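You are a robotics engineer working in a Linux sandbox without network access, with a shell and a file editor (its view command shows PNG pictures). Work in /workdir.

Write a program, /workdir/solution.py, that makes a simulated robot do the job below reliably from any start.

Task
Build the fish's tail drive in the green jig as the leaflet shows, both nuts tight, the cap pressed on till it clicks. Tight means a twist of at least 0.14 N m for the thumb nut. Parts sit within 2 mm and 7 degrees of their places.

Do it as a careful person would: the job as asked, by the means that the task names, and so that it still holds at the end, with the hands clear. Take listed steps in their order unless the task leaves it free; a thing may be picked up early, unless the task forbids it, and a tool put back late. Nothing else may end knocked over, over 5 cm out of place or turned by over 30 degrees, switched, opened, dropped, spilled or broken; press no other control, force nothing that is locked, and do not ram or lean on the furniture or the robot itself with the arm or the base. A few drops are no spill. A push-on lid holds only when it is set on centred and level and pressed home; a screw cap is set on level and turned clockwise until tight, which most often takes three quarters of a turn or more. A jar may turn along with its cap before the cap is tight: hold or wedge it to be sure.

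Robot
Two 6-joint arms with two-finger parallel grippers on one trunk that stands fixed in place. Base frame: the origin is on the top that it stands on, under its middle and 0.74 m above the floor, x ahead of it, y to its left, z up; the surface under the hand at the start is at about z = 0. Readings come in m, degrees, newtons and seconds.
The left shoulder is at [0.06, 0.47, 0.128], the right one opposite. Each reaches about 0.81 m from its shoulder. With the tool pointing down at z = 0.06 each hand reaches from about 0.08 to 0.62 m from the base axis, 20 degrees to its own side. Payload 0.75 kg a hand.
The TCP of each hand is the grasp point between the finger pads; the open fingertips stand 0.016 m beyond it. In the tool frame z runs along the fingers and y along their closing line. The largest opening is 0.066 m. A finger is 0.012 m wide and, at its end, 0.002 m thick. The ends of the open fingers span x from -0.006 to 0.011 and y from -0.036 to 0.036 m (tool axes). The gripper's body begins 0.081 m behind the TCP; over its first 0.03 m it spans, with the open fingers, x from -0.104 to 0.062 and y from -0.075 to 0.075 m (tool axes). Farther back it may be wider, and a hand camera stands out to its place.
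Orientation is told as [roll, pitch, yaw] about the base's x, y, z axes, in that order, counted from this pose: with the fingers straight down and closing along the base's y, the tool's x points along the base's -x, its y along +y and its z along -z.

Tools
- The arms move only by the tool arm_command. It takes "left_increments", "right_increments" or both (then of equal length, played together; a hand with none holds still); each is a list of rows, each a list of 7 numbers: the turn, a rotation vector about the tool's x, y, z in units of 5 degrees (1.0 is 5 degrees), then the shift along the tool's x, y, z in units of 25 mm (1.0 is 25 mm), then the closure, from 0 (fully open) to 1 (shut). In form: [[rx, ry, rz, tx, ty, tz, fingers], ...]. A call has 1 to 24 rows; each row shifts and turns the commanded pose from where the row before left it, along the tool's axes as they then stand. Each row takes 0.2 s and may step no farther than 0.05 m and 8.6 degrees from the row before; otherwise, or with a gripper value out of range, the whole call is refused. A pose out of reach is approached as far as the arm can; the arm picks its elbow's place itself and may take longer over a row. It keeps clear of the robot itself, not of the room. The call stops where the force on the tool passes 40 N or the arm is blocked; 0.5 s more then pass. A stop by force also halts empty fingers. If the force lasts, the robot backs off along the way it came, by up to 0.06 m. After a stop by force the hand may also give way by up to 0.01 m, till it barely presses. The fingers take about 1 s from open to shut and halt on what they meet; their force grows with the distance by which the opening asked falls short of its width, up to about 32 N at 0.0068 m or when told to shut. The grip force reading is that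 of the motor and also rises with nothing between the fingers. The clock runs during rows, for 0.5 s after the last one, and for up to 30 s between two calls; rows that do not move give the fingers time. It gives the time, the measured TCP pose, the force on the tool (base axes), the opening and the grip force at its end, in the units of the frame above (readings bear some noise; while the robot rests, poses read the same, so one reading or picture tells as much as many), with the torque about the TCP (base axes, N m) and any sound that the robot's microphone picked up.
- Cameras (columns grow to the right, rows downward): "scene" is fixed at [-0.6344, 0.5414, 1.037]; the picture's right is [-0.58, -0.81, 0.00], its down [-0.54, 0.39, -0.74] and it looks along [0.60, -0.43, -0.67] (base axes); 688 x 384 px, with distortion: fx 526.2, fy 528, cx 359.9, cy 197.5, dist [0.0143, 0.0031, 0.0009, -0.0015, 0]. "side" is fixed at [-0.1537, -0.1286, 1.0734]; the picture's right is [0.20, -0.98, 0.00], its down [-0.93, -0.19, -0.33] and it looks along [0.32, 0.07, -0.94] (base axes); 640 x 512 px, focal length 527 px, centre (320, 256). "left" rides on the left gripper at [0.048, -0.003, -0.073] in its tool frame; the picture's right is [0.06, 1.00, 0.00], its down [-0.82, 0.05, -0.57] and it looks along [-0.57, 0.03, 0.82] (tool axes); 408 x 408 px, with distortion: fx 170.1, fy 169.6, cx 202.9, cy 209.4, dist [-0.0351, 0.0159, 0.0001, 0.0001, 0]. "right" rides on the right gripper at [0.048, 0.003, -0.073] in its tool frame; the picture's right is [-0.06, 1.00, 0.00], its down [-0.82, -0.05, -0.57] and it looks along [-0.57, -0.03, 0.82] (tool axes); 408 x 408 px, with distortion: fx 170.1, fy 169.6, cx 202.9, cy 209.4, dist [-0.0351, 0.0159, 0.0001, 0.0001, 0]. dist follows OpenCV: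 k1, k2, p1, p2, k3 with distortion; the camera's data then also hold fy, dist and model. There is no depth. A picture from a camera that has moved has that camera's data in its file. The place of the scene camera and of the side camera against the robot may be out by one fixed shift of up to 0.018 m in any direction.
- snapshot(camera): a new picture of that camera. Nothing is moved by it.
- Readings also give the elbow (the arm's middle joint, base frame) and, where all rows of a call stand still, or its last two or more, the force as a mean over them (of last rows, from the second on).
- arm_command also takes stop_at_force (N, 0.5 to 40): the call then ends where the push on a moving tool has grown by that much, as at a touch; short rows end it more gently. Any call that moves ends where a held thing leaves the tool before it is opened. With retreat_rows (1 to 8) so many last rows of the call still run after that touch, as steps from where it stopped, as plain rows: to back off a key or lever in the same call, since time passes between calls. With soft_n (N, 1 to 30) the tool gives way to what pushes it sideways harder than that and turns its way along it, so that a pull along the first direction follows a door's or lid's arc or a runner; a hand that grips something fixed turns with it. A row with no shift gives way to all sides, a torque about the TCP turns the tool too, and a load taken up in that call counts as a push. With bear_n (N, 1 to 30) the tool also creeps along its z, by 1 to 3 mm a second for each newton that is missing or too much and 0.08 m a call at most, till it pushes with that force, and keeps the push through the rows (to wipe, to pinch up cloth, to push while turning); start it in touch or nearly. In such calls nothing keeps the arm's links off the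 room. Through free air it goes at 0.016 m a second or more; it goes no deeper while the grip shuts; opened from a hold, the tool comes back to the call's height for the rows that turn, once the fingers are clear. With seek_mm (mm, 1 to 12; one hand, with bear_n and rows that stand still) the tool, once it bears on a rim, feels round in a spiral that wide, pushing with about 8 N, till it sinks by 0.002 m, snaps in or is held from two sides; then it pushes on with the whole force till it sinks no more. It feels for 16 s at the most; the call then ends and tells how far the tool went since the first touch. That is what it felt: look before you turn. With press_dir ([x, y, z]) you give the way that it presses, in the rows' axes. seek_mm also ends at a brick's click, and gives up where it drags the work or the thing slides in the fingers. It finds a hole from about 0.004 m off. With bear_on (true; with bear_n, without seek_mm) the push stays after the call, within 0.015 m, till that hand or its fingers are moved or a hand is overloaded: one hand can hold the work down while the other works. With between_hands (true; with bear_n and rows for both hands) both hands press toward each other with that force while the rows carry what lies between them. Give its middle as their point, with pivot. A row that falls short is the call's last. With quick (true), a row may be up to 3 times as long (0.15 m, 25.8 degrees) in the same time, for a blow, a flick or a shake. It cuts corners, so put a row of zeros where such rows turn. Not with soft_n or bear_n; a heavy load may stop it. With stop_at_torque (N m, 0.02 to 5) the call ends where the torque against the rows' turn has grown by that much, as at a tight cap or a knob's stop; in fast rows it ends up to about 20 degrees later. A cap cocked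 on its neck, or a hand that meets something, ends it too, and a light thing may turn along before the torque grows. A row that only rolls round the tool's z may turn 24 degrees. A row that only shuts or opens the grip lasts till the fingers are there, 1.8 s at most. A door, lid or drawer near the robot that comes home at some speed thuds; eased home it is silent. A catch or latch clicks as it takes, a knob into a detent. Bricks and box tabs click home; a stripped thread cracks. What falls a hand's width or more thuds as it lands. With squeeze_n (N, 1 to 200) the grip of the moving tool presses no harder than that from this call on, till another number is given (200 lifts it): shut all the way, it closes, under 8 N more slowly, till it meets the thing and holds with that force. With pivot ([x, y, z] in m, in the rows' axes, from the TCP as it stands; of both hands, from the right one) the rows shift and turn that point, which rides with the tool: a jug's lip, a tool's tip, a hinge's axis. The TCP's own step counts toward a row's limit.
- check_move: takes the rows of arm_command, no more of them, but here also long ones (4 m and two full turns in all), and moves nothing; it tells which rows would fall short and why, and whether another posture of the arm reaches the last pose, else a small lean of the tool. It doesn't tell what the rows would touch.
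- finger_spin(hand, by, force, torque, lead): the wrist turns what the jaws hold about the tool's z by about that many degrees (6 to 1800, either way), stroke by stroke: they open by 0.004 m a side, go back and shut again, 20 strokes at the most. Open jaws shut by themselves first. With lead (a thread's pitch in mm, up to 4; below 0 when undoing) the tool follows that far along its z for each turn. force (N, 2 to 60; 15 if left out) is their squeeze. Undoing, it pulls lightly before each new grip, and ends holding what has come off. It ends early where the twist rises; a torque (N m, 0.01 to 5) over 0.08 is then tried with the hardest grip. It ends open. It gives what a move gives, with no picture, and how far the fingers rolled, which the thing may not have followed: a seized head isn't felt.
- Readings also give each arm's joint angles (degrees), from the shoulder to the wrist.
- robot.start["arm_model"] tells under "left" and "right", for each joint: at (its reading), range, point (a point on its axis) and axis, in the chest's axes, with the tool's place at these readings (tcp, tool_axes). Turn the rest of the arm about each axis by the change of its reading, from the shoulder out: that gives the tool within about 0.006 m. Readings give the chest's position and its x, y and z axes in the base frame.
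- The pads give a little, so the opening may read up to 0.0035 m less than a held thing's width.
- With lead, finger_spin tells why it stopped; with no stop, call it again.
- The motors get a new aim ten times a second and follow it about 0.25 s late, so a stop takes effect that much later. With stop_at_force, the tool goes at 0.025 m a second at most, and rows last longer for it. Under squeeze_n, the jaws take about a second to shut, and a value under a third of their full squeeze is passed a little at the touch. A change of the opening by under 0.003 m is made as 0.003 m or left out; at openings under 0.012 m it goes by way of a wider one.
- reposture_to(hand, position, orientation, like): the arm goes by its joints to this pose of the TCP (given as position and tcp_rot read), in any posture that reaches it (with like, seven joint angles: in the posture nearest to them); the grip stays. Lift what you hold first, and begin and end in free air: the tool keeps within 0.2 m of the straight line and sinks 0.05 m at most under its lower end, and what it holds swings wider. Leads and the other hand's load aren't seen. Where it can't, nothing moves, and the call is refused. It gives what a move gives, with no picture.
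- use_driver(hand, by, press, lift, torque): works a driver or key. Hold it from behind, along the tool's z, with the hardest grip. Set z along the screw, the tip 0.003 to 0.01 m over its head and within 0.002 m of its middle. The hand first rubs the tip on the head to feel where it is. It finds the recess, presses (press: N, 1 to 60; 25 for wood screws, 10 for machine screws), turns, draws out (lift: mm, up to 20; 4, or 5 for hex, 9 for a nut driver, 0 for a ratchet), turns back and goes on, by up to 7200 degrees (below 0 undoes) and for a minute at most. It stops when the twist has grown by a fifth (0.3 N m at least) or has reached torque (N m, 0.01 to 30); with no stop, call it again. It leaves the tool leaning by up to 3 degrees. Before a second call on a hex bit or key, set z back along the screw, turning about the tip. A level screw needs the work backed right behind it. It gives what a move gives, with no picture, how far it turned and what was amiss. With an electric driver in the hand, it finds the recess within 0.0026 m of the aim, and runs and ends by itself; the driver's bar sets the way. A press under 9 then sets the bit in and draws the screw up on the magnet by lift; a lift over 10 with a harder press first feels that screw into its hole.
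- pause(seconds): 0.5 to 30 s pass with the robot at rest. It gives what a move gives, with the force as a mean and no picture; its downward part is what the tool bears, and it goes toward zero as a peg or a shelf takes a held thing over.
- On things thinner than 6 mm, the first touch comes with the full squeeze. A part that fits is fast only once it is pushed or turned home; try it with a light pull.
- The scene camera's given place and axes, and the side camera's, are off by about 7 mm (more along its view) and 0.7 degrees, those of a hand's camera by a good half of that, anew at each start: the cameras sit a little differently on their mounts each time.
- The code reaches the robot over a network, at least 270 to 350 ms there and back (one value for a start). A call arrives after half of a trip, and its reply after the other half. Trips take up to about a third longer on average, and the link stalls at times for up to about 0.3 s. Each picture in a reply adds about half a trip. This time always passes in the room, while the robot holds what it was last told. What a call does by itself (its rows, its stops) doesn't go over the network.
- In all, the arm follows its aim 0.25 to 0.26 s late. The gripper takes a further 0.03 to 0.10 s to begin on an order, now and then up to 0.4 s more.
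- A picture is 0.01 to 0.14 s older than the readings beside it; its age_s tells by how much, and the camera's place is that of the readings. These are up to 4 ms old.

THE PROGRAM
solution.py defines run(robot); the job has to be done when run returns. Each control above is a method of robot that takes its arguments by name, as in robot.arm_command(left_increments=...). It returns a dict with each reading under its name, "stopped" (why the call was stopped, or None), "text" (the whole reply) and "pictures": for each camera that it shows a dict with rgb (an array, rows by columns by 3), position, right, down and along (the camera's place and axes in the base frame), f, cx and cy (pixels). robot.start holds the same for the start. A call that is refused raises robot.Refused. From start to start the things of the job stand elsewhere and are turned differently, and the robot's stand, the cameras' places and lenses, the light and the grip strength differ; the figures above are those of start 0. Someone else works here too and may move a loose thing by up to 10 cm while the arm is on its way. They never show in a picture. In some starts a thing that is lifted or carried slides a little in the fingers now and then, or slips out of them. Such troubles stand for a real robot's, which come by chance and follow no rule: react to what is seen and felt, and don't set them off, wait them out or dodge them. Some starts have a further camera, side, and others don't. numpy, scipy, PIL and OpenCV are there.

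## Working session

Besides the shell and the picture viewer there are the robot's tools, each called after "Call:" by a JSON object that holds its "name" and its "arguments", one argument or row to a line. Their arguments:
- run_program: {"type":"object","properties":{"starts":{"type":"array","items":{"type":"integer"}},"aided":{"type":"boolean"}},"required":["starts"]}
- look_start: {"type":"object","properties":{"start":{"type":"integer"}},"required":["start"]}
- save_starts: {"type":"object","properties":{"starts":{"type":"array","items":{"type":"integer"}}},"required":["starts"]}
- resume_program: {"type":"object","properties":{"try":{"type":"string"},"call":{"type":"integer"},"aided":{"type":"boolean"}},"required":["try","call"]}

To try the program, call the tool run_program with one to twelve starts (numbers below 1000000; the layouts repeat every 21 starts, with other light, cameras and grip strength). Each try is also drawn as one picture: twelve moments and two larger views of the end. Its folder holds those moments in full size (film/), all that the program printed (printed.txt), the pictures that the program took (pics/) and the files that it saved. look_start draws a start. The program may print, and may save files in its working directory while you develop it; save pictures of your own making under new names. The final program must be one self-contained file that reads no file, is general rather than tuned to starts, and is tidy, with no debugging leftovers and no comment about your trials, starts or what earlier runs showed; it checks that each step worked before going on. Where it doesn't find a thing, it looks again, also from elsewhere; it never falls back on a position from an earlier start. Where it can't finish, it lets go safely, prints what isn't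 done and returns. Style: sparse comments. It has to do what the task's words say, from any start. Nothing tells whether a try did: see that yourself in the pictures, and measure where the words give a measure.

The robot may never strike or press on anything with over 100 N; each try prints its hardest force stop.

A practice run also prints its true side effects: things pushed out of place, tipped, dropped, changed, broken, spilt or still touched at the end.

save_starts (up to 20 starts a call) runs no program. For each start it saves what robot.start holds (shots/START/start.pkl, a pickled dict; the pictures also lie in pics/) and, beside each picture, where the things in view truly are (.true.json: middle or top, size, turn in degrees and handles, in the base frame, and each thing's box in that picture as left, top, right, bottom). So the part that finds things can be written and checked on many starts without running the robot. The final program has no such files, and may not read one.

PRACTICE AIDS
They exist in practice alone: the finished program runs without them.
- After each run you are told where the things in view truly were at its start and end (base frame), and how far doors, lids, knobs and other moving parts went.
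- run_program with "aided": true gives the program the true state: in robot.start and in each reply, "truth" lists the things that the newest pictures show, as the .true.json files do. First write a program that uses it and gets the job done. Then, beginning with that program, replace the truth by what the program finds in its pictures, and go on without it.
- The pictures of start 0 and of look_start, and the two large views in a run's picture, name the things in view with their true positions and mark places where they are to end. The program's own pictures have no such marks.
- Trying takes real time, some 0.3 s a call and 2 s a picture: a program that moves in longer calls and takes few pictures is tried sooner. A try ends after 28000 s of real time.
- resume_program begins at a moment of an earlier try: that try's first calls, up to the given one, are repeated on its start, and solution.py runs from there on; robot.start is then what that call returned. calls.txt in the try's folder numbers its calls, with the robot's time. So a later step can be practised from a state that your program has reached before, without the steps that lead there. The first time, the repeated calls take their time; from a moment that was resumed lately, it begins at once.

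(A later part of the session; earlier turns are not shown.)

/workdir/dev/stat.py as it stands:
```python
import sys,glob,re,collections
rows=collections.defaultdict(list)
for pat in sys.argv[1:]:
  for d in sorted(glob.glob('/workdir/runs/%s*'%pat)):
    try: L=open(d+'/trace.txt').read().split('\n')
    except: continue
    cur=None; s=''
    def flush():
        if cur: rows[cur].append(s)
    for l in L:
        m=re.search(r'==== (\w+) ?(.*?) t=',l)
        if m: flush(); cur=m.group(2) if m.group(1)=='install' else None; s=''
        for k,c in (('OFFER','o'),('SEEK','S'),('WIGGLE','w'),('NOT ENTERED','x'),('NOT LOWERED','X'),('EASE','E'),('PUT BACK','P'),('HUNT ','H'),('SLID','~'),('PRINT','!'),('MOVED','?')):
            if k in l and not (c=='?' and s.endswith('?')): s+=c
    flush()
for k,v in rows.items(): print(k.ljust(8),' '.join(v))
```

Call:
{"name": "run_program", "arguments": {
  "starts": [338,339,340,341,343,344,345,346,348,349,350,351],
  "aided": true
}}

```text
start 338: the program ran to its end; ended at 1729 s after 829 calls; force stops 0; side effects: none; picture: runs/081_start338/film.png
truly, at the start (base frame, m): drive chassis middle [0.292, 0.372, 0.024], turned 19.0 degrees; drive motor middle [0.196, 0.179, 0.008], turned -72.0 degrees; crown gear middle [0.038, 0.09, 0.008], turned -39.0 degrees; middle gear middle [0.113, 0.172, 0.008], turned 141.0 degrees; sector gear middle [0.263, -0.14, 0.017], turned 98.0 degrees; gear bridge middle [0.002, -0.216, 0.015], turned -78.0 degrees; fin arm middle [0.264, 0.017, 0.011], turned -3.0 degrees; tail fin middle [0.148, -0.242, 0.095], turned 18.0 degrees; thumb nut middle [0.094, -0.007, 0.008], turned -92.0 degrees; thumb nut middle [0.268, -0.073, 0.008], turned 16.0 degrees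; shaft cap middle [0.066, -0.342, 0.007], turned 153.0 degrees; leaflet middle [0.427, -0.016, 0.133], turned -86.0 degrees; fin stand middle [0.148, -0.242, 0.012], turned -72.0 degrees
truly, at the end (base frame, m): drive chassis middle [0.165, -0.05, 0.034], turned -90.0 degrees; drive motor middle [0.166, -0.008, 0.022], turned -90.0 degrees; crown gear middle [0.165, -0.037, 0.022], turned -162.0 degrees; middle gear middle [0.165, -0.057, 0.03], turned 157.0 degrees; sector gear middle [0.165, -0.082, 0.046], turned -90.0 degrees; gear bridge middle [0.165, -0.049, 0.042], turned -91.0 degrees; fin arm middle [0.165, -0.084, 0.058], turned -89.0 degrees; tail fin middle [0.165, -0.083, 0.137], turned -89.0 degrees; thumb nut middle [0.165, -0.121, 0.053], turned -57.0 degrees; thumb nut middle [0.166, 0.021, 0.053], turned 25.0 degrees; shaft cap middle [0.165, -0.084, 0.062], turned 135.0 degrees; fin stand middle [0.188, -0.241, 0.012], turned -72.0 degrees; bridge rest middle [0.002, -0.218, 0.006], turned -78.0 degrees
finished

start 339: the program ran to its end; ended at 1575 s after 726 calls; force stops 0; side effects: none; picture: runs/081_start339/film.png
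truly, at the start (base frame, m): drive chassis middle [0.202, 0.313, 0.024], turned -125.0 degrees; drive motor middle [0.071, 0.202, 0.008], turned -109.0 degrees; crown gear middle [0.012, 0.121, 0.008], turned 119.0 degrees; middle gear middle [0.238, 0.078, 0.008], turned 25.0 degrees; sector gear middle [0.069, 0.316, 0.017], turned -67.0 degrees; gear bridge middle [0.027, -0.177, 0.015], turned -96.0 degrees; fin arm middle [0.219, -0.195, 0.011], turned 88.0 degrees; tail fin middle [0.172, -0.326, 0.095], turned 30.0 degrees; thumb nut middle [0.266, -0.057, 0.008], turned -135.0 degrees; thumb nut middle [0.213, -0.132, 0.008], turned 48.0 degrees; shaft cap middle [0.071, 0.019, 0.007], turned -161.0 degrees; fin stand middle [0.172, -0.326, 0.012], turned -60.0 degrees
truly, at the end (base frame, m): drive chassis middle [0.165, -0.001, 0.034], turned -90.0 degrees; drive motor middle [0.165, 0.041, 0.022], turned -90.0 degrees; crown gear middle [0.165, 0.012, 0.022], turned 109.0 degrees; middle gear middle [0.165, -0.008, 0.03], turned -40.0 degrees; sector gear middle [0.165, -0.033, 0.046], turned -91.0 degrees; gear bridge middle [0.164, 0.0, 0.042], turned -90.0 degrees; fin arm middle [0.165, -0.035, 0.058], turned 89.0 degrees; tail fin middle [0.165, -0.035, 0.137], turned -91.0 degrees; thumb nut middle [0.165, 0.07, 0.053], turned -115.0 degrees; thumb nut middle [0.165, -0.072, 0.053], turned 14.0 degrees; shaft cap middle [0.165, -0.035, 0.062], turned -129.0 degrees; fin stand middle [0.172, -0.326, 0.012], turned -60.0 degrees
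finished

start 340: the program ran to its end; ended at 1555 s after 710 calls; force stops 0; side effects: none; picture: runs/081_start340/film.png
truly, at the start (base frame, m): drive chassis middle [0.125, 0.258, 0.024], turned -125.0 degrees; drive motor middle [0.349, 0.408, 0.008], turned 70.0 degrees; crown gear middle [0.225, 0.255, 0.008], turned 63.0 degrees; middle gear middle [0.216, 0.433, 0.008], turned 66.0 degrees; sector gear middle [0.338, 0.046, 0.017], turned -20.0 degrees; gear bridge middle [0.03, -0.198, 0.015], turned -123.0 degrees; fin arm middle [0.247, -0.109, 0.011], turned 71.0 degrees; tail fin middle [0.19, -0.265, 0.095], turned 29.0 degrees; thumb nut middle [0.254, 0.013, 0.008], turned -12.0 degrees; thumb nut middle [0.33, -0.194, 0.008], turned -132.0 degrees; shaft cap middle [0.068, -0.343, 0.007], turned 45.0 degrees; leaflet middle [0.494, 0.081, 0.133], turned -95.0 degrees; fin stand middle [0.19, -0.265, 0.012], turned -61.0 degrees; bridge rest middle [0.029, -0.2, 0.006], turned -123.0 degrees
truly, at the end (base frame, m): drive chassis middle [0.165, 0.05, 0.034], turned -90.0 degrees; drive motor middle [0.166, 0.091, 0.022], turned -91.0 degrees; crown gear middle [0.165, 0.062, 0.022], turned 29.0 degrees; middle gear middle [0.165, 0.042, 0.03], turned -5.0 degrees; sector gear middle [0.165, 0.017, 0.046], turned -90.0 degrees; gear bridge middle [0.165, 0.05, 0.042], turned -91.0 degrees; fin arm middle [0.165, 0.015, 0.058], turned 90.0 degrees; tail fin middle [0.165, 0.015, 0.137], turned -90.0 degrees; thumb nut middle [0.165, 0.121, 0.053], turned -60.0 degrees; thumb nut middle [0.165, -0.021, 0.053], turned -143.0 degrees; shaft cap middle [0.165, 0.015, 0.062], turned 106.0 degrees; fin stand middle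 [0.19, -0.264, 0.012], turned -61.0 degrees; bridge rest middle [0.029, -0.2, 0.006], turned -123.0 degrees
finished

start 341: the program ran to its end; ended at 1776 s after 825 calls; force stops 0; side effects: none; picture: runs/081_start341/film.png
truly, at the start (base frame, m): drive chassis middle [0.252, 0.068, 0.024], turned -77.0 degrees; drive motor middle [0.21, 0.411, 0.008], turned -108.0 degrees; crown gear middle [0.234, 0.186, 0.008], turned 100.0 degrees; middle gear middle [0.108, 0.345, 0.008], turned -16.0 degrees; sector gear middle [0.343, 0.296, 0.017], turned -140.0 degrees; gear bridge middle [0.055, -0.138, 0.015], turned -84.0 degrees; fin arm middle [0.073, -0.287, 0.011], turned 19.0 degrees; tail fin middle [0.251, -0.203, 0.095], turned -8.0 degrees; thumb nut middle [0.174, -0.24, 0.008], turned -8.0 degrees; thumb nut middle [0.252, -0.055, 0.008], turned -40.0 degrees; shaft cap middle [0.12, -0.297, 0.007], turned -65.0 degrees; leaflet middle [0.416, 0.017, 0.133], turned -90.0 degrees; fin stand middle [0.251, -0.203, 0.012], turned -98.0 degrees; bridge rest middle [0.055, -0.141, 0.006], turned -84.0 degrees
truly, at the end (base frame, m): drive chassis middle [0.165, 0.049, 0.034], turned -90.0 degrees; drive motor middle [0.165, 0.091, 0.022], turned -90.0 degrees; crown gear middle [0.165, 0.062, 0.022], turned 83.0 degrees; middle gear middle [0.165, 0.042, 0.03], turned -32.0 degrees; gear bridge middle [0.164, 0.05, 0.042], turned -90.0 degrees; fin arm middle [0.165, 0.015, 0.058], turned -90.0 degrees; tail fin middle [0.165, 0.015, 0.137], turned -90.0 degrees; thumb nut middle [0.165, -0.022, 0.053], turned -85.0 degrees; thumb nut middle [0.165, 0.12, 0.053], turned 101.0 degrees; shaft cap middle [0.165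, 0.015, 0.062], turned -57.0 degrees; fin stand middle [0.252, -0.203, 0.012], turned -98.0 degrees
the motor has to be taken anew; trying again
finished

start 343: the program ran to its end; ended at 1497 s after 707 calls; force stops 0; side effects: none; picture: runs/081_start343/film.png
truly, at the start (base frame, m): drive chassis middle [0.067, 0.201, 0.024], turned 91.0 degrees; drive motor middle [0.162, 0.193, 0.008], turned -61.0 degrees; crown gear middle [0.076, 0.066, 0.008], turned -150.0 degrees; middle gear middle [0.168, 0.317, 0.008], turned 74.0 degrees; sector gear middle [0.148, 0.112, 0.017], turned -108.0 degrees; gear bridge middle [0.026, -0.281, 0.015], turned -92.0 degrees; fin arm middle [0.009, -0.116, 0.011], turned -93.0 degrees; tail fin middle [0.359, -0.245, 0.095], turned 32.0 degrees; thumb nut middle [0.202, -0.334, 0.008], turned -97.0 degrees; thumb nut middle [0.268, -0.046, 0.008], turned 72.0 degrees; shaft cap middle [0.301, -0.382, 0.007], turned -116.0 degrees; fin stand middle [0.359, -0.245, 0.012], turned -58.0 degrees; leaflet middle [0.468, 0.1, 0.133], turned -78.0 degrees
truly, at the end (base frame, m): drive chassis middle [0.165, -0.051, 0.034], turned -90.0 degrees; drive motor middle [0.165, -0.009, 0.022], turned -90.0 degrees; crown gear middle [0.165, -0.038, 0.022], turned 140.0 degrees; middle gear middle [0.165, -0.058, 0.03], turned 61.0 degrees; sector gear middle [0.164, -0.083, 0.046], turned -86.0 degrees; gear bridge middle [0.165, -0.05, 0.042], turned -91.0 degrees; fin arm middle [0.164, -0.085, 0.058], turned 90.0 degrees; tail fin middle [0.165, -0.086, 0.137], turned -90.0 degrees; thumb nut middle [0.165, 0.02, 0.053], turned -58.0 degrees; thumb nut middle [0.164, -0.122, 0.053], turned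 72.0 degrees; shaft cap middle [0.164, -0.085, 0.062], turned -36.0 degrees; fin stand middle [0.359, -0.245, 0.012], turned -58.0 degrees; bridge rest middle [0.026, -0.284, 0.006], turned -92.0 degrees
finished

start 344: the program ran to its end; ended at 1596 s after 758 calls; force stops 0; side effects: none; picture: runs/081_start344/film.png
truly, at the start (base frame, m): drive chassis middle [0.214, -0.387, 0.024], turned -107.0 degrees; drive motor middle [0.295, -0.153, 0.008], turned -59.0 degrees; crown gear middle [0.064, -0.237, 0.008], turned 69.0 degrees; middle gear middle [0.252, -0.217, 0.008], turned 158.0 degrees; sector gear middle [0.119, -0.336, 0.017], turned 146.0 degrees; gear bridge middle [0.263, 0.184, 0.015], turned 60.0 degrees; fin arm middle [0.03, -0.135, 0.011], turned 54.0 degrees; tail fin middle [-0.03, 0.267, 0.095], turned 167.0 degrees; thumb nut middle [0.074, 0.086, 0.008], turned -179.0 degrees; thumb nut middle [-0.046, 0.14, 0.008], turned 26.0 degrees; shaft cap middle [0.023, 0.122, 0.007], turned -164.0 degrees; bridge rest middle [0.264, 0.186, 0.006], turned 60.0 degrees
truly, at the end (base frame, m): drive chassis middle [0.135, -0.05, 0.034], turned 90.0 degrees; drive motor middle [0.134, -0.091, 0.022], turned 90.0 degrees; crown gear middle [0.135, -0.063, 0.022], turned 58.0 degrees; middle gear middle [0.135, -0.042, 0.03], turned -177.0 degrees; sector gear middle [0.135, -0.018, 0.046], turned 91.0 degrees; gear bridge middle [0.135, -0.05, 0.042], turned 90.0 degrees; fin arm middle [0.135, -0.015, 0.058], turned -89.0 degrees; tail fin middle [0.135, -0.015, 0.137], turned -89.0 degrees; thumb nut middle [0.135, 0.021, 0.053], turned -173.0 degrees; thumb nut middle [0.135, -0.121, 0.053], turned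 112.0 degrees; shaft cap middle [0.135, -0.016, 0.062], turned 169.0 degrees; bridge rest middle [0.264, 0.186, 0.006], turned 60.0 degrees; fin stand middle [-0.03, 0.267, 0.012], turned 77.0 degrees
finished

start 345: the program ran to its end; ended at 1704 s after 797 calls; force stops 0; side effects: none; picture: runs/081_start345/film.png
truly, at the start (base frame, m): drive chassis middle [0.011, 0.259, 0.024], turned 99.0 degrees; drive motor middle [0.173, 0.194, 0.008], turned -137.0 degrees; crown gear middle [0.208, 0.345, 0.008], turned 92.0 degrees; middle gear middle [0.236, 0.418, 0.008], turned 39.0 degrees; sector gear middle [0.264, 0.268, 0.017], turned -104.0 degrees; gear bridge middle [-0.04, -0.185, 0.015], turned -67.0 degrees; fin arm middle [0.232, 0.039, 0.011], turned 142.0 degrees; tail fin middle [0.228, -0.157, 0.095], turned 40.0 degrees; thumb nut middle [0.038, -0.265, 0.008], turned -167.0 degrees; thumb nut middle [0.096, -0.27, 0.008], turned 74.0 degrees; shaft cap middle [0.06, -0.311, 0.007], turned -19.0 degrees; leaflet middle [0.452, 0.016, 0.133], turned -89.0 degrees; fin stand middle [0.228, -0.157, 0.012], turned -50.0 degrees; bridge rest middle [-0.039, -0.187, 0.006], turned -67.0 degrees
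truly, at the end (base frame, m): drive chassis middle [0.115, 0.05, 0.034], turned -90.0 degrees; drive motor middle [0.116, 0.091, 0.022], turned -90.0 degrees; crown gear middle [0.115, 0.063, 0.022], turned 43.0 degrees; middle gear middle [0.115, 0.043, 0.03], turned -18.0 degrees; sector gear middle [0.115, 0.018, 0.046], turned -88.0 degrees; gear bridge middle [0.115, 0.05, 0.042], turned -90.0 degrees; fin arm middle [0.115, 0.016, 0.058], turned -88.0 degrees; tail fin middle [0.114, 0.017, 0.137], turned -88.0 degrees; thumb nut middle [0.115, -0.021, 0.053], turned -146.0 degrees; thumb nut middle [0.116, 0.121, 0.053], turned -7.0 degrees; shaft cap middle [0.115, 0.016, 0.062], turned -43.0 degrees; fin stand middle [0.257, -0.181, 0.012], turned -49.0 degrees
finished

start 346: the program ran to its end; ended at 1652 s after 772 calls; force stops 0; side effects: none; picture: runs/081_start346/film.png
truly, at the start (base frame, m): drive chassis middle [0.076, 0.243, 0.024], turned 18.0 degrees; drive motor middle [0.304, -0.04, 0.008], turned -43.0 degrees; crown gear middle [0.184, 0.331, 0.008], turned 154.0 degrees; middle gear middle [0.047, 0.077, 0.008], turned -111.0 degrees; sector gear middle [0.246, -0.099, 0.017], turned 14.0 degrees; gear bridge middle [0.032, -0.215, 0.015], turned -108.0 degrees; fin arm middle [0.153, -0.27, 0.011], turned 31.0 degrees; tail fin middle [0.277, -0.313, 0.095], turned -4.0 degrees; thumb nut middle [0.146, -0.179, 0.008], turned 49.0 degrees; thumb nut middle [0.035, -0.343, 0.008], turned 173.0 degrees; shaft cap middle [0.322, -0.409, 0.007], turned 113.0 degrees; leaflet middle [0.51, -0.066, 0.133], turned -96.0 degrees; fin stand middle [0.277, -0.313, 0.012], turned -94.0 degrees; bridge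 rest middle [0.031, -0.217, 0.006], turned -108.0 degrees
truly, at the end (base frame, m): drive chassis middle [0.166, 0.0, 0.034], turned -90.0 degrees; drive motor middle [0.165, 0.041, 0.022], turned -90.0 degrees; crown gear middle [0.166, 0.012, 0.022], turned 120.0 degrees; middle gear middle [0.166, -0.007, 0.03], turned 151.0 degrees; sector gear middle [0.166, -0.032, 0.046], turned -88.0 degrees; gear bridge middle [0.165, 0.001, 0.042], turned -90.0 degrees; fin arm middle [0.166, -0.034, 0.058], turned -88.0 degrees; tail fin middle [0.166, -0.033, 0.137], turned -88.0 degrees; thumb nut middle [0.166, 0.071, 0.053], turned 49.0 degrees; thumb nut middle [0.166, -0.071, 0.053], turned 170.0 degrees; shaft cap middle [0.166, -0.034, 0.062], turned -112.0 degrees; fin stand middle [0.277, -0.314, 0.012], turned -94.0 degrees; bridge rest middle [0.031, -0.217, 0.006], turned -108.0 degrees
finished

start 348: the program ran to its end; ended at 1675 s after 825 calls; force stops 0; side effects: none; picture: runs/081_start348/film.png
truly, at the start (base frame, m): drive chassis middle [0.08, -0.227, 0.024], turned -173.0 degrees; drive motor middle [0.286, -0.296, 0.008], turned 44.0 degrees; crown gear middle [0.24, -0.43, 0.008], turned 78.0 degrees; middle gear middle [0.05, -0.116, 0.008], turned 126.0 degrees; sector gear middle [0.152, -0.319, 0.017], turned 32.0 degrees; gear bridge middle [0.222, 0.156, 0.015], turned 79.0 degrees; fin arm middle [0.105, 0.191, 0.011], turned -16.0 degrees; tail fin middle [0.019, 0.24, 0.095], turned -179.0 degrees; thumb nut middle [0.32, 0.218, 0.008], turned -17.0 degrees; thumb nut middle [0.269, 0.003, 0.008], turned 77.0 degrees; shaft cap middle [0.02, 0.072, 0.007], turned 135.0 degrees; bridge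 rest middle [0.222, 0.159, 0.006], turned 79.0 degrees; fin stand middle [0.019, 0.24, 0.012], turned 91.0 degrees
truly, at the end (base frame, m): drive chassis middle [0.135, -0.05, 0.034], turned 90.0 degrees; drive motor middle [0.135, -0.092, 0.022], turned 90.0 degrees; crown gear middle [0.135, -0.063, 0.022], turned 147.0 degrees; middle gear middle [0.135, -0.043, 0.03], turned 120.0 degrees; sector gear middle [0.135, -0.018, 0.046], turned 90.0 degrees; gear bridge middle [0.135, -0.05, 0.042], turned 89.0 degrees; fin arm middle [0.136, -0.015, 0.058], turned 91.0 degrees; tail fin middle [0.136, -0.015, 0.137], turned -89.0 degrees; thumb nut middle [0.136, 0.021, 0.053], turned -48.0 degrees; thumb nut middle [0.135, -0.121, 0.053], turned 83.0 degrees; shaft cap middle [0.135, -0.016, 0.062], turned 72.0 degrees; fin stand middle [0.005, 0.28, 0.012], turned 93.0 degrees; bridge rest middle [0.222, 0.159, 0.006], turned 79.0 degrees
finished

start 349: the program ran to its end; ended at 1605 s after 720 calls; force stops 0; side effects: none; picture: runs/081_start349/film.png
truly, at the start (base frame, m): drive chassis middle [0.226, 0.297, 0.024], turned -105.0 degrees; drive motor middle [0.088, 0.126, 0.008], turned 177.0 degrees; crown gear middle [0.183, 0.138, 0.008], turned 172.0 degrees; middle gear middle [0.244, 0.065, 0.008], turned -118.0 degrees; sector gear middle [0.259, -0.09, 0.017], turned -17.0 degrees; gear bridge middle [0.027, -0.171, 0.015], turned -82.0 degrees; fin arm middle [0.166, -0.326, 0.011], turned -14.0 degrees; tail fin middle [0.256, -0.372, 0.095], turned 0.0 degrees; thumb nut middle [0.099, -0.304, 0.008], turned 68.0 degrees; thumb nut middle [0.244, -0.184, 0.008], turned -166.0 degrees; shaft cap middle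 [0.304, -0.218, 0.007], turned 158.0 degrees; leaflet middle [0.475, 0.055, 0.133], turned -101.0 degrees; fin stand middle [0.256, -0.372, 0.012], turned -90.0 degrees; bridge rest middle [0.027, -0.174, 0.006], turned -82.0 degrees
truly, at the end (base frame, m): drive chassis middle [0.165, -0.05, 0.034], turned -90.0 degrees; drive motor middle [0.166, -0.009, 0.022], turned -90.0 degrees; crown gear middle [0.165, -0.038, 0.022], turned 160.0 degrees; middle gear middle [0.165, -0.058, 0.03], turned -87.0 degrees; sector gear middle [0.164, -0.083, 0.046], turned -86.0 degrees; gear bridge middle [0.165, -0.05, 0.042], turned -91.0 degrees; fin arm middle [0.165, -0.085, 0.058], turned -90.0 degrees; tail fin middle [0.165, -0.084, 0.137], turned -90.0 degrees; thumb nut middle [0.164, -0.121, 0.053], turned 53.0 degrees; thumb nut middle [0.165, 0.021, 0.053], turned -151.0 degrees; shaft cap middle [0.165, -0.085, 0.062], turned -140.0 degrees; fin stand middle [0.256, -0.372, 0.012], turned -90.0 degrees
finished

start 350: the program ran to its end; ended at 1657 s after 754 calls; force stops 0; side effects: none; picture: runs/081_start350/film.png
truly, at the start (base frame, m): drive chassis middle [0.182, 0.199, 0.024], turned 50.0 degrees; drive motor middle [0.255, 0.342, 0.008], turned 86.0 degrees; crown gear middle [0.303, -0.045, 0.008], turned -80.0 degrees; middle gear middle [0.359, 0.174, 0.008], turned -154.0 degrees; sector gear middle [0.029, 0.14, 0.017], turned -99.0 degrees; gear bridge middle [0.117, -0.276, 0.015], turned -123.0 degrees; fin arm middle [0.265, -0.175, 0.011], turned -154.0 degrees; tail fin middle [0.282, -0.386, 0.095], turned 21.0 degrees; thumb nut middle [0.063, 0.074, 0.008], turned 82.0 degrees; thumb nut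 middle [-0.019, -0.309, 0.008], turned -3.0 degrees; shaft cap middle [0.005, -0.191, 0.007], turned 64.0 degrees; leaflet middle [0.496, -0.016, 0.133], turned -92.0 degrees; fin stand middle [0.282, -0.386, 0.012], turned -69.0 degrees; bridge rest middle [0.115, -0.279, 0.006], turned -123.0 degrees
truly, at the end (base frame, m): drive chassis middle [0.165, -0.05, 0.034], turned -90.0 degrees; drive motor middle [0.165, -0.009, 0.022], turned -90.0 degrees; crown gear middle [0.165, -0.037, 0.022], turned -67.0 degrees; middle gear middle [0.165, -0.057, 0.03], turned 90.0 degrees; sector gear middle [0.165, -0.082, 0.046], turned -90.0 degrees; gear bridge middle [0.165, -0.05, 0.042], turned -91.0 degrees; fin arm middle [0.165, -0.084, 0.058], turned 90.0 degrees; tail fin middle [0.164, -0.084, 0.137], turned 90.0 degrees; thumb nut middle [0.166, 0.021, 0.053], turned -17.0 degrees; thumb nut middle [0.165, -0.121, 0.053], turned -34.0 degrees; shaft cap middle [0.165, -0.084, 0.062], turned 47.0 degrees; fin stand middle [0.283, -0.386, 0.012], turned -69.0 degrees; bridge rest middle [0.115, -0.279, 0.006], turned -123.0 degrees
the fin is not between the fingers; trying again
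finished

start 351: the program ran to its end; ended at 1684 s after 738 calls; force stops 0; side effects: none; picture: runs/081_start351/film.png
truly, at the start (base frame, m): drive chassis middle [0.173, 0.26, 0.024], turned 105.0 degrees; drive motor middle [0.24, -0.059, 0.008], turned -85.0 degrees; crown gear middle [0.106, 0.126, 0.008], turned 156.0 degrees; middle gear middle [0.049, 0.09, 0.008], turned -156.0 degrees; sector gear middle [0.315, -0.115, 0.017], turned 40.0 degrees; gear bridge middle [0.065, -0.27, 0.015], turned -71.0 degrees; fin arm middle [0.316, 0.022, 0.011], turned -148.0 degrees; tail fin middle [0.314, -0.432, 0.017], turned 28.0 degrees; thumb nut middle [0.186, -0.195, 0.008], turned 21.0 degrees; thumb nut middle [0.318, -0.217, 0.008], turned 78.0 degrees; shaft cap middle [0.411, -0.366, 0.007], turned 89.0 degrees; leaflet middle [0.49, -0.037, 0.133], turned -87.0 degrees; fin stand middle [0.317, -0.355, 0.012], turned -50.0 degrees; bridge rest middle [0.066, -0.272, 0.006], turned -71.0 degrees
truly, at the end (base frame, m): drive chassis middle [0.164, -0.05, 0.034], turned -90.0 degrees; drive motor middle [0.164, -0.008, 0.022], turned -90.0 degrees; crown gear middle [0.164, -0.037, 0.022], turned 147.0 degrees; middle gear middle [0.164, -0.057, 0.03], turned -161.0 degrees; sector gear middle [0.164, -0.082, 0.046], turned -90.0 degrees; gear bridge middle [0.164, -0.05, 0.042], turned -90.0 degrees; fin arm middle [0.164, -0.084, 0.058], turned 90.0 degrees; tail fin middle [0.164, -0.084, 0.137], turned 90.0 degrees; thumb nut middle [0.164, 0.021, 0.053], turned 31.0 degrees; thumb nut middle [0.164, -0.121, 0.053], turned 102.0 degrees; shaft cap middle [0.164, -0.084, 0.062], turned 151.0 degrees;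 fin stand middle [0.322, -0.357, 0.012], turned -49.0 degrees; bridge rest middle [0.066, -0.272, 0.006], turned -71.0 degrees
finished
```

```bash
cd /workdir; python dev/stat.py 081; grep -h "PRINT\|HUNT\|!!" runs/081*/trace.txt | sed 's/^\[[0-9]*\]//' | cut -c1-90 | sort | uniq -c | sort -rn | head -30
```

```text
chassis  o owS owS ow o ow o ow o oww o ow
crown    o oS oS ?Ho o o o o Ho o o o
motor    ow o ow P! ow o o owS o o ow o o
middle   o o o oS oS o o oS o ?Ho ow o
sector   o o o o o o o ?Ho o o o o
bridge   owww oww ow owxow o o ow oww o owwwXo oww owwwXoww
nut 1    o o o o o o o oxo o o oxo o
nut 2    o o o o o o o o~xoxoxoxoSw o o? o? o
arm      o o o o o? ow o o ?o o ow o
cap      ?o ow o o o o o o ?o o o o
fin      o o o o o ow ow ow o o ! o ?~o?E
     12     !! snap 
      8     !!  stopped in row 3 (left hand): it sank and bears again, or is held from two sides; 
      2   HUNT crown
      1  PRINT the motor has to be taken anew; trying again
      1  PRINT the fin is not between the fingers; trying again
      1   HUNTED sector [337.3 -99.7   0. ] yaw 15.0 tilt 0.0 TRUTH [333. -99.] yaw 15 tilt 0 z [ 
      1   HUNTED middle [250.3 -27.7   0. ] yaw 0.0 tilt 0.0 TRUTH [246. -28.] yaw -118 tilt 0 z [
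      1   HUNTED crown [208.9 234.7   0. ] yaw 0.0 tilt 0.0 TRUTH [206. 236.] yaw 100 tilt 0 z [ 0
      1   HUNTED crown [ 239.3 -430.6    0. ] yaw 0.0 tilt 0.0 TRUTH [ 240. -430.] yaw 78 tilt 0 z
      1   HUNT sector
      1   HUNT middle
      1     !!  stopped in row 3 (right hand): it sank and bears again, or is held from two sides;
```

```bash
cd /workdir; sed -n 2330,2863p dev/final.py
```

```text
        if not self.support('fin') or (now := cost()) < 3:
            return
        here = self.things['fin']
        home = here if self.fin_home is None else self.fin_home
        own = np.concatenate(self.clouds(set(self.things) - {'fin', 'stand'}))
        tree, sail = KDTree(np.concatenate(self.clouds(['fin', 'stand']))), own[own[:, 2] > 0.13, :2]
        least = min(tree.query(own)[0].min(), 0.009) - MM
        steps = [(home - here)[:3, 3] + spin(angle) @ [length, 0, 0]
                 for angle in np.arange(0, 360, 15) * DEG for length in (0.022, 0.032, 0.04)]
        steps = [step for step in steps if all(tree.query(own + step * k / 6)[0].min() > least for k in range(1, 7))]
        steps.sort(key=lambda step: -np.linalg.norm(sail + step[:2] - spot[:2], axis=1).min())
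        step = min(steps[:12] + [np.zeros(3)], key=cost_after)
        if cost_after(step) < now - 1.2:
            arm = self.grasp('fin')
            self.fin_home = home
            try:
                arm.straight(shift(*step) @ arm.tool, 0.03, False)
            finally:
                self.release(arm)
                self.note('fin', level(shift(z=0.012 - self.things['fin'][2, 3]) @ self.things['fin']))
            self.sight_loose(arm, 'fin', 0.014)


# ---------------------------------------------------------------- placing

NUDGES = [(0, 0), (0, 0), (1, 0), (-1, 0), (0, 0), (0, 1), (0, -1), (2, 0), (-2, 0)]
ASTRAY = 5 * MM


class Builder(Picker):
    """Sets parts in their places."""

    def works(self, without=None):
        """What is built so far: the jig, the chassis with its fixed parts, and those that swing on it."""
        jig = Body(MESH['jig'], self.things['jig'])
        built = {name: T for name, T in self.built.items() if name != without}
        if not built:
            return [jig]
        chassis = Body([(MESH[kind(name)], T) for name, T in built.items() if name not in SWINGING],
                       self.things['chassis'], doubt(0.5, 0.3, 0.15, 0.3))
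        if 'sector' not in built:
            return [jig, chassis]
        shaft = PARTS['sector'].seat
        swinging = [(MESH[name], inv(shaft) @ T) for name, T in built.items() if name in SWINGING]
        return [jig, chassis, Body(swinging, shaft @ flat(0, 0, 0, self.swing), doubt(0.2, 0.4, 0.5, 2.5), on=chassis)]

    def sight_works(self, view, bodies, name, scales=()):
        """Fits a body and the works; gives the sighting and the seat of that part as the arm has it now."""
        sighting = Sighting(view, bodies, len(bodies), doubt(1.5, 1.5, 0.4, 0.4), scales=(*scales, 3, 2, 1))
        if len(bodies) == 2:
            return sighting, self.nest(sighting.seen(1))
        if len(bodies) == 4 and sighting.share(3) > 0.3:
            self.swing = wrap(yaw_of(sighting.seen(3)) - yaw_of(sighting.seen(2)))
        return sighting, sighting.seen(2) @ self.place(name)

    def aim(self, arm, yaw, entered=False):
        """Looks at the held part and the works; gives the pose that the part has to reach."""
        self.keep_hold(arm)
        name, grip = arm.load
        side = self.side_view(self.rig.other(arm)) if name == 'fin' else None
        view = look(arm)
        sighting, seat = self.sight_works(view, [in_hand(name, grip, 0.6)] + self.works(), name)
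        moved = side and self.sight_beside(side, inv(seat) @ arm.tool @ sighting.placed(0))
        if moved is not None:
            moved = inv(arm.tool) @ seat @ moved
        elif not entered:
            moved = self.slid(sighting)
        if moved is not None:
            sighting, seat = self.sight_works(view, [in_hand(name, moved, 0.6)] + self.works(), name)
        arm.load = name, sighting.placed(0)
        return seat @ flat(0, 0, 0, yaw)

    def side_view(self, arm):
        """A picture from that hand of the face of the fin, which the hand that holds it sees only edge on."""
        seat, space = self.seat('fin'), self.space(arm, OPEN)
        across = yaw_of(seat) + np.pi / 2 * np.sign(seat[:3, 1] @ (seat[:3, 3] - arm.chain.base))
        for distance, angle in itertools.product((0.25, 0.28, 0.32, 0.36), np.array([0, 20, -20, 40, -40]) * DEG):
            goal = pointing_down((*seat[:2, 3], HIGH - 0.02), across + angle) @ shift(distance)
            if parked(arm) and (q := arm.joints(goal)) is not None and space.clearance(q) > 0.02:
                arm.sync()
                arm.set_gap(OPEN)
                self.space(arm).go(goal)
        return None if parked(arm) else look(arm)

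    def sight_beside(self, view, off):
        """The pose in its seat of the held fin, as a view of its face corrects this one, or None."""
        works, place = self.works(), self.place('fin')
        sigma = carried(shift(*PARTS['fin'].tips), doubt(5, 5, 10, 0.05) * [1, 0.02, 1, 0.005, 1, 1])
        body = Body(MESH['fin'], self.seat('fin') @ off, sigma)
        rough = Sighting(view, [body], coarse=coarse_scales(view, body), scales=(2,))
        body = Body(MESH['fin'], place @ off, sigma, on=works[1])
        sighting = Sighting(view, [body] + works, 4, doubt(2, 2, 0.5, 0.5), scales=(3, 2, 1),
                            start=body.pose @ twist(rough.x[7:13]))
        if sighting.share() < 0.4 or sighting.coloured() < 0.6:
            return None
        return inv(sighting.placed(2) @ place) @ sighting.placed(0)

    def offset(self, arm, seat):
        """How far the held part is beside its seat, and over it, at the worse end."""
        name, grip = arm.load
        ends = np.array([[1, 0, 0], [-1, 0, 0]]) * PARTS[name].ends
        off = apply(arm.tool @ grip, ends) - apply(seat, ends)
        return np.linalg.norm(off[:, :2], axis=1).max(), off[:, 2].max()

    def wiggle(self, arm, seat, depth):
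        """Turns and shifts the held part to and fro about its seat while it is let down by that depth."""
        name, grip = arm.load
        angle = min(1.2 * MM / max(PARTS[name].ends, MM), 3.5 * DEG)
        there = shift(z=self.offset(arm, seat)[1] - depth) @ seat
        figure = [(0, 0, 1), (0, 0, -1), (1, 0, 0), (-1, 0, 0), (0, 1, 0), (0, -1, 0),
                  (1, 0, 1), (-1, 0, -1), (0, 0, 0)]
        arm.dither([there @ flat(1.2 * MM * x, 1.2 * MM * y, 0, angle * yaw) @ inv(grip) for x, y, yaw in figure])

    def offer(self, arm, yaw, nudge, seek):
        """Lets the part down into the mouth of its seat; gives the seat if it has entered."""
        part = PARTS[arm.load[0]]
        seat = self.aim(arm, yaw)
        nudge = shift(*spin(heading(arm.tool)) @ nudge)
        goal = nudge @ seat @ inv(arm.load[1])
        for tries_left in (2, 1, 0):
            arm.straight(shift(z=part.entry + 3 * MM) @ goal, 0.03)
            if self.offset(arm, nudge @ seat)[0] < 0.7 * MM or not tries_left:
                break
            arm.straight(shift(z=part.entry + 7 * MM) @ goal)
        # Under the fin the shaft tips a little even if the pegs have not entered.
        inside = part.entry - 5 * MM * (arm.load[0] == 'fin')
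        arm.straight(shift(z=inside - 3.5 * MM) @ goal, 0.02, False)
        for remedy in ['wiggle'] * part.flats + ['seek'] * seek + [None]:
            if part.ends:
                seat = self.aim(arm, yaw)
            beside, height = self.offset(arm, seat)
            if beside > ASTRAY:
                break
            if height < inside - 1.8 * MM:
                return seat
            if remedy == 'wiggle':
                back = (nudge @ seat - arm.tool @ arm.load[1])[:2, 3]
                self.wiggle(arm, shift(*back.clip(-2 * MM, 2 * MM)) @ nudge @ seat, 3.5 * MM)
            elif remedy == 'seek':
                arm.feel(bear_n=3, seek_mm=3)
        return None

    def lower(self, arm, seat, yaw):
        """Takes a part that has entered its seat on down; tells whether it may be let go."""
        name, grip = arm.load
        # Fingers that hold a part from its side would meet the seat before the part does.
        short = 4 * MM * aslant(grip)
        goal, drop = shift(z=short - MM) @ seat @ inv(grip), PARTS[name].drop
        goal[:2, 3] += ((arm.tool @ grip)[:2, 3] - seat[:2, 3]) / 2
        try:
            arm.straight(goal, 0.03, False)
            for allowed in (1.5 * MM, min(drop, 5 * MM), min(drop, 5 * MM)):
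                seat = self.aim(arm, yaw, True)
                beside, height = self.offset(arm, seat)
                if beside > ASTRAY and name not in GEARS:
                    return False
                if height < allowed + short:
                    return True
                self.wiggle(arm, seat, min(height + 2 * MM, 6 * MM))
            return self.offset(arm, self.aim(arm, yaw, True))[1] < drop
        except Trouble:
            # A gear that is pulled back up its pin may take the chassis along.
            if name in GEARS:
                return True
            raise

    def insert(self, arm):
        name, grip = arm.load
        part = PARTS[name]
        options = (self.seating(self.work_space(arm, name), name, inv(grip), spare) for spare in (1, 0))
        yaw = next((yaw for cost, yaw in options if cost < np.inf), None)
        if yaw is None or not seatable(name, grip, arm.width):
            return False
        over = shift(z=part.entry + part.over + 9 * MM) @ self.seat(name) @ flat(0, 0, 0, yaw)
        self.space(self.use(arm)).go(over @ inv(grip))
        for attempt, (x, y) in enumerate(NUDGES):
            # Feeling round on top of a tall pin can tip the chassis, so there it comes last.
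            seek = bool(part.seat[2, 3] + part.entry < 0.03 or attempt > 3 and not part.ends)
            seat = self.offer(arm, yaw, np.array([x, y, 0]) * MM, seek)
            if seat is not None and self.lower(arm, seat, yaw):
                return True
            arm.straight(shift(z=max(over[2, 3] - (arm.tool @ arm.load[1])[2, 3], 4 * MM)) @ arm.tool, 0.03, False)
            arm.sync()
        return False

    def vantage(self, arm, name, unlike=None):
        """Brings the hand to where its camera sees a seat aslant, from beside the chassis if it can."""
        seat, space, options = self.seat(name), self.space(self.use(arm), 0.05).alone(), [(np.inf, None)]
        for back, height in ((0.03, 0.06), (0.06, 0.07), (0.09, 0.08), (0, 0.07), (0.05, 0.15)):
            for angle in np.arange(0, 360, 30) * DEG:
                yaw = yaw_of(self.things['jig']) + angle
                T = pointing_down(seat[:3, 3] + height * UP, yaw) @ shift(back)
                q = arm.joints(T)
                if q is not None and (unlike is None or abs(wrap(yaw - unlike)) > 40 * DEG):
                    options.append((strain(space, T) + 1.5 * np.cos(angle) ** 2 + 0.3 * abs(q[5] - arm.q[5]), T))
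            if min(option[0] for option in options) < 2.5:
                break
        goal = min(options, key=cost_of)[1]
        if goal is not None:
            self.space(arm).rise()
            arm.set_gap(0.05)
            self.space(arm).go(goal)

    def sight_seated(self, view, name):
        """Fits a part that has been let go on its seat; gives the sighting and the part's pose in that seat."""
        def fitted(z, sigma, roll=0, pitch=0):
            T = place @ flat(0, 0, z, yaw) @ pose(turn([roll * DEG, pitch * DEG, 0]))
            body = Body(MESH[kind(name)], T, sigma, on=works[len(works) > 1])
            sighting, sighting.seat = self.sight_works(view, [body] + works, name, (9, 5) * bool(roll))
            return phased(sighting, name)

        part, works = PARTS[name], self.works(name)
        yaw = wrap(yaw_of(self.things[name]) - yaw_of(self.seat(name)))
        place = self.place(name) if len(works) > 1 else inv(self.things['jig']) @ self.seat(name)
        best = likeliest([fitted(z, doubt(0.5 if part.ends else 0.25, 2.5, 1, 3))
                          for z in (self.things[name][2, 3] - self.seat(name)[2, 3], part.entry / 2)])
        off = inv(best.seat) @ best.seen(0)
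        if best.share() < 0.4 or tilt_of(off) > 1.5 * DEG or off[2, 3] > 1.5 * MM \
                or name == 'fin' and best.coloured() < 0.85:
            pitch = min(part.entry / (2 * max(part.ends, 0.015)) / DEG, 12)
            others = [fitted(part.entry * 0.6, doubt(2, 4, 8, 6), 0, k * pitch) for k in (-1, 0, 1)]
            # The tall fin can tip the shaft over as far as its play allows.
            others += [fitted(MM, doubt(3, 2, 8, 8), roll) for roll in (-11, -5, 5, 11) * (name == 'fin')]
            askew = likeliest(others)
            if Match.lead(*matches([askew, best])) > 0.3:
                best = askew
        return best, inv(best.seat) @ best.seen(0)

    def inspect(self, arm, name, rise=0.0):
        """How high a part that has been let go sits over its seat, or None if it is not on it."""
        self.things[name] = self.seat(name) @ flat(0, 0, rise, yaw_of(self.things[name]) - yaw_of(self.seat(name)))
        heights = []
        for unlike in (None, True):
            self.vantage(arm, name, unlike and heading(arm.tool))
            sighting, off = self.sight_seated(look(arm), name)
            beside = norm(off[:2, 3])
            if sighting.share() > max(0.3, 1.1 - sighting.coloured()) and beside < 6 * MM:
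                height = apply(off, np.array([[1, 0, 0], [-1, 0, 0]]) * PARTS[name].ends)[:, 2].max() - rise
                centred = name != 'fin' or abs(wrap(self.swing + yaw_of(off), np.pi)) < 4.5 * DEG
                upright = tilt_of(off) < (3 if name == 'fin' else 6) * DEG
                if height < 1.6 * MM and beside < 2 * MM and upright and centred:
                    self.accept(name, off, rise)
                    return 0.0
                heights.append(max(height, MM))
                if tilt_of(off) > 5 * DEG:
                    self.things[name] = self.seat(name) @ off
        return min(heights, default=None)

    def accept(self, name, off, rise):
        if name == 'chassis':
            self.things[name] = self.nest(self.things['jig']) @ flat(*off[:2, 3], 0, yaw_of(off))
            self.built[name] = np.eye(4)
            return
        if name in ('sector', 'arm'):
            self.swing += wrap(yaw_of(off), np.pi)
        yaw = yaw_of(off) * bool(PARTS[name].teeth)
        self.built[name] = PARTS[name].seat @ flat(0, 0, rise, yaw)
        self.things[name] = self.seat(name) @ flat(0, 0, rise, yaw)

    def regrasp(self, name):
        """The best grasp, in the seat's frame, on a part that is on its seat."""
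        part, options = PARTS[name], []
        for arm in self.arms:
            space = self.work_space(arm, name)
            for yaw, lean in itertools.product((0, np.pi), np.array([0, 10, -10, 20, -20, 30, -30]) * DEG):
                cost, turned = self.seating(space, name, part.hold(yaw, lean))
                hold = flat(0, 0, 0, turned) @ part.hold(yaw, lean)
                options.append(Grasp(cost + (lean / (20 * DEG)) ** 2, arm, hold, part.width))
        return min(options, key=cost_of)

    def ease_down(self, name, height, anew):
        """Takes hold again of a part that is not right on its seat, and works it down or keeps it to be set anew."""
        _, arm, hold, width = self.regrasp(name)
        self.use(arm).sync()
        arm.set_gap(0.045 if name == 'fin' else min(width + 0.012, OPEN))
        over = 0.06 if name == 'fin' else 0.03
        self.space(arm).go(shift(z=height + over) @ self.seat(name) @ hold)
        sighting, off = self.sight_seated(look(arm), name)
        yaw = yaw_of(off) - wrap(yaw_of(off), PARTS[name].alike)
        hold = flat(0, 0, 0, -yaw) @ hold
        arm.through([sighting.seen(0) @ shift(z=z) @ hold for z in (over - 0.005, 0)], 0.04)
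        self.shut(arm, name, inv(hold), width)
        if not arm.load:
            arm.straight(shift(z=0.03) @ arm.tool, 0.05, False)
        elif anew and name not in GEARS:
            self.loosed = None
            raise Trouble(f'the {name} sat askew')
        else:
            self.lower(arm, sighting.seat @ flat(0, 0, 0, yaw), yaw)
            self.let_go(arm)

    def let_go(self, arm):
        """Releases a seated part; one on the shaft first turns that to the middle of its swing."""
        name, grip = arm.load
        if name in ('arm', 'fin') and abs(self.swing) > 2 * DEG and not aslant(grip):
            shaft = arm.tool @ grip
            arm.straight(shaft @ flat(0, 0, 0, -self.swing) @ inv(grip), 0.02, False)
            self.swing = 0.0
        self.loosed = arm
        self.release(arm)

    def settle(self, name):
        """Sees to it that a part that was let go over its seat is right down."""
        for anew in (False, True):
            height = self.inspect(self.loosed, name)
            if not height:
                return
            self.ease_down(name, height, anew)
        raise Trouble(f'the {name} was not right down')

    def install(self, name):
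        if not self.loosed:
            arm = next((arm for arm in self.arms if arm.load), None) or self.pick(name)
            if not self.insert(arm):
                self.put_down(arm)
                raise Trouble(f'the {name} has to be taken anew')
            self.let_go(arm)
        if norm((self.things.setdefault(name, self.seat(name)) - self.seat(name))[:2, 3]) < 0.01:
            self.settle(name)
        if name not in self.built:
            self.hunt(self.loosed, name)
        self.loosed = None
        if name not in self.built:
            raise Trouble(f'the {name} fell beside its seat')
        self.spoilt = []

    def recover(self):
        """Brings the hands into free air after a trouble, and notes what they have lost."""
        for arm in self.arms:
            if arm.load:
                self.rig.call('pause', seconds=1.0)
            if arm.load and not arm.holds:
                name, grip = arm.load
                arm.load, self.things[name], self.loosed = None, level(arm.tool @ grip), arm
                self.things[name][2, 3] = min(self.things[name][2, 3], self.seat(name)[2, 3])
            if not arm.load and arm.closure == 1:
                arm.set_gap(min(max(arm.gap + 0.012, 0.026), OPEN))
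            self.space(arm).rise()

    def persist(self, step, *arguments):
        for _ in range(12):
            try:
                self.recover()
                return step(*arguments)
            except Trouble as trouble:
                print(f'{trouble}; trying again')
        raise Trouble('it did not work out in twelve tries')


# ---------------------------------------------------------------- fastening

THREAD = 6 * MM
PITCH = 1 * MM
CLICK = 1.5 * MM


class Fitter(Builder):
    """Does the whole job."""

    def __init__(self, robot):
        super().__init__(robot)
        self.turned, self.drag, self.fast, self.done = {'nut 1': 0.0, 'nut 2': 0.0}, [], set(), []

    def wrist_pose(self, arm, place, angle):
        """The upright pose at a place with the last joint at that angle, or None."""
        out = place - arm.chain.base
        q = arm.joints(pointing_down(place, np.arctan2(out[1], out[0])))
        return None if q is None else pointing_down(place, heading(arm.true(np.r_[q[:5], arm.chain.clockwise * angle])))

    def wrist_range(self, arm, name):
        """The widest range of the last joint in which the hand turns freely on a nut."""
        place = (self.seat(name) @ PARTS[name].hold(0, 0))[:3, 3]
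        space, runs = self.work_space(arm, name), [[]]
        for angle in np.arange(-150, 151, 10) * DEG:
            T = self.wrist_pose(arm, place, angle)
            q = None if T is None else arm.joints(T)
            if q is not None and space.clearance(q) > 0.01:
                runs[-1].append(angle)
            else:
                runs.append([])
        run = max(runs, key=len) or [0.0]
        return run[0], run[-1]

    def tighten(self, name):
        def ease(arm):
            return min(np.ptp(self.wrist_range(arm, name)), np.pi) - 5 * norm(self.seat(name)[:3, 3] - arm.chain.base)

        arm = self.use(max(self.arms, key=ease))
        if name not in self.fast:
            self.screw(arm, name)
        if self.inspect(arm, name, -THREAD) != 0:
            raise Trouble(f'{name} is tight but does not look down')

    def screw(self, arm, name):
        """Turns a nut, stroke by stroke, till it is tight."""
        part, (low, high) = PARTS[name], self.wrist_range(arm, name)
        if high - low < 50 * DEG:
            raise Trouble(f'no room to turn {name}')
        arm.sync()
        arm.set_gap(0.031)
        arm.width, tool = part.width, part.hold(0, 0)[:3, 3]
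        self.space(arm).go(self.wrist_pose(arm, self.seat(name)[:3, 3] + tool + 0.024 * UP, low))
        seat = self.sight_seated(look(arm), name)[0].seat
        while self.turned[name] < 12 * 2 * np.pi:
            turns = self.turned[name] / (2 * np.pi)
            goal = self.wrist_pose(arm, seat[:3, 3] + tool - min(turns * PITCH, THREAD) * UP, low)
            for _ in range(3):
                arm.through([shift(z=0.004) @ goal, goal], 0.04)
                if norm(arm.miss(goal)[:2]) < 0.8 * MM:
                    break
            arm.set_gap(0)
            arm.send([arm.aim_q] * 2)
            if not arm.holds:
                raise Trouble(f'the fingers did not close on {name}')
            arm.send([arm.chain.refine(shift(z=-2 * MM) @ arm.aim, arm.aim_q)])
            start = arm.rolled
            if self.stroke(arm, high, turns + (high - low) / (2 * np.pi) < 4.6):
                self.fast.add(name)
            self.turned[name] += arm.rolled - start
            arm.set_gap(0.031)
            if name in self.fast:
                arm.straight(shift(z=0.03) @ arm.tool, 0.05, False)
                arm.sync()
                return
            arm.sync()
            arm.roll(low - arm.rolled, 23 * DEG)
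        raise Trouble(f'{name} does not get tight')

    def stroke(self, arm, high, brisk):
        """Turns a gripped nut clockwise; tells whether it has got tight."""
        if brisk and arm.roll(high - arm.rolled, 20 * DEG, stop_at_torque=0.12):
            self.drag.append(abs(arm.twist))
            return False
        while arm.rolled < high + 12 * DEG:
            twist = abs(arm.twist) - np.median(self.drag or [0.05])
            if twist > 0.185:
                return True
            if twist < 0.05 and arm.rolled > high - 30 * DEG:
                break
            arm.roll((4 if twist > 0.05 else 12) * DEG, 12 * DEG)
        return False

    def press_cap(self):
        top = self.seat('cap')[:3, 3] + (MESH['cap'].high[2] + TIP) * UP
        options = []
        for arm in self.arms:
            space = self.work_space(arm, 'cap')
            for yaw in np.arange(0, 360, 30) * DEG:
                T = pointing_down(top, yaw) @ shift(-PAD)
                options.append((strain(space, T) + 4 * norm(top - arm.chain.base), arm, T))
        _, arm, goal = min(options, key=cost_of)
        self.use(arm).sync()
        if 'cap' not in self.fast:
            self.press(arm, goal)
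        if self.inspect(arm, 'cap', -CLICK) != 0:
            raise Trouble('the cap does not look down')

    def press(self, arm, goal):
        """Bears down on the cap with shut fingers till it clicks."""
        arm.set_gap(0.03)
        self.space(arm).go(shift(z=0.012) @ goal)
        seat = self.sight_seated(look(arm), 'cap')[0].seat
        goal = shift(*(seat[:3, 3] - self.seat('cap')[:3, 3])) @ goal
        arm.set_gap(0)
        arm.straight(shift(z=2 * MM) @ goal, 0.03)
        # Under load the soft arm gives way outward, which the aim makes up for.
        inward = arm.chain.base[:2] - goal[:2, 3]
        step = shift(*(1.75 * MM * inward / norm(inward)), -5 * MM)
        self.rig.heard, aims = '', [arm.aim_q]
        try:
            while not self.rig.clicked and len(aims) < 14:
                aims.append(arm.chain.refine(step @ arm.aim, arm.aim_q))
                arm.send(aims[-1:])
            arm.send(aims[-2::-1])
        finally:
            if self.rig.clicked:
                self.fast.add('cap')
            arm.straight(shift(z=0.02) @ arm.tool, 0.05, False)
            arm.sync()
        arm.set_gap(0.03)
        if 'cap' not in self.fast:
            raise Trouble('the cap did not click')

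    def sort_nuts(self):
        """Gives each stud the nut that is easier to bring, once the fin is out of the way."""
        things = self.things
        if 'nut 1' in things and 'nut 2' in things:
            options = [things, {**things, 'nut 1': things['nut 2'], 'nut 2': things['nut 1']}]
            costs = []
            for option in options:
                self.things = {name: T for name, T in option.items() if name != 'fin'}
                costs.append(sum(min(self.plan(name).cost, 20) for name in ('nut 1', 'nut 2')))
            self.things = options[np.argmin(costs)]

    def room_to_turn(self, name):
        self.make_room(self.seat(name)[:3, 3],
                       lambda: 420 * DEG / (DEG + max(np.ptp(self.wrist_range(arm, name)) for arm in self.arms)))

    def build(self):
        self.persist(self.take_stock)
        for name in PARTS:
            if name == 'nut 1':
                self.sort_nuts()
            if kind(name) == 'nut':
                self.persist(self.room_to_turn, name)
            self.persist(self.install, name)
            if kind(name) == 'nut':
                self.drag = []
                self.persist(self.tighten, name)
            if name == 'cap':
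                self.persist(self.press_cap)
            self.done.append(name)

    def leave(self):
        """Puts down what is still held and takes the hands clear."""
        def unload(arm):
            if arm.load:
                self.put_down(arm)

        for step in (unload, self.park):
            for arm in self.arms:
                with contextlib.suppress(Trouble):
                    self.persist(step, arm)


def run(robot):
    job = Fitter(robot)
    try:
        job.build()
        print('The tail drive is built.')
    except Exception as error:
        print(f'Stopped: {error!r}. Not done: {", ".join(name for name in PARTS if name not in job.done)}.')
    job.leave()
```

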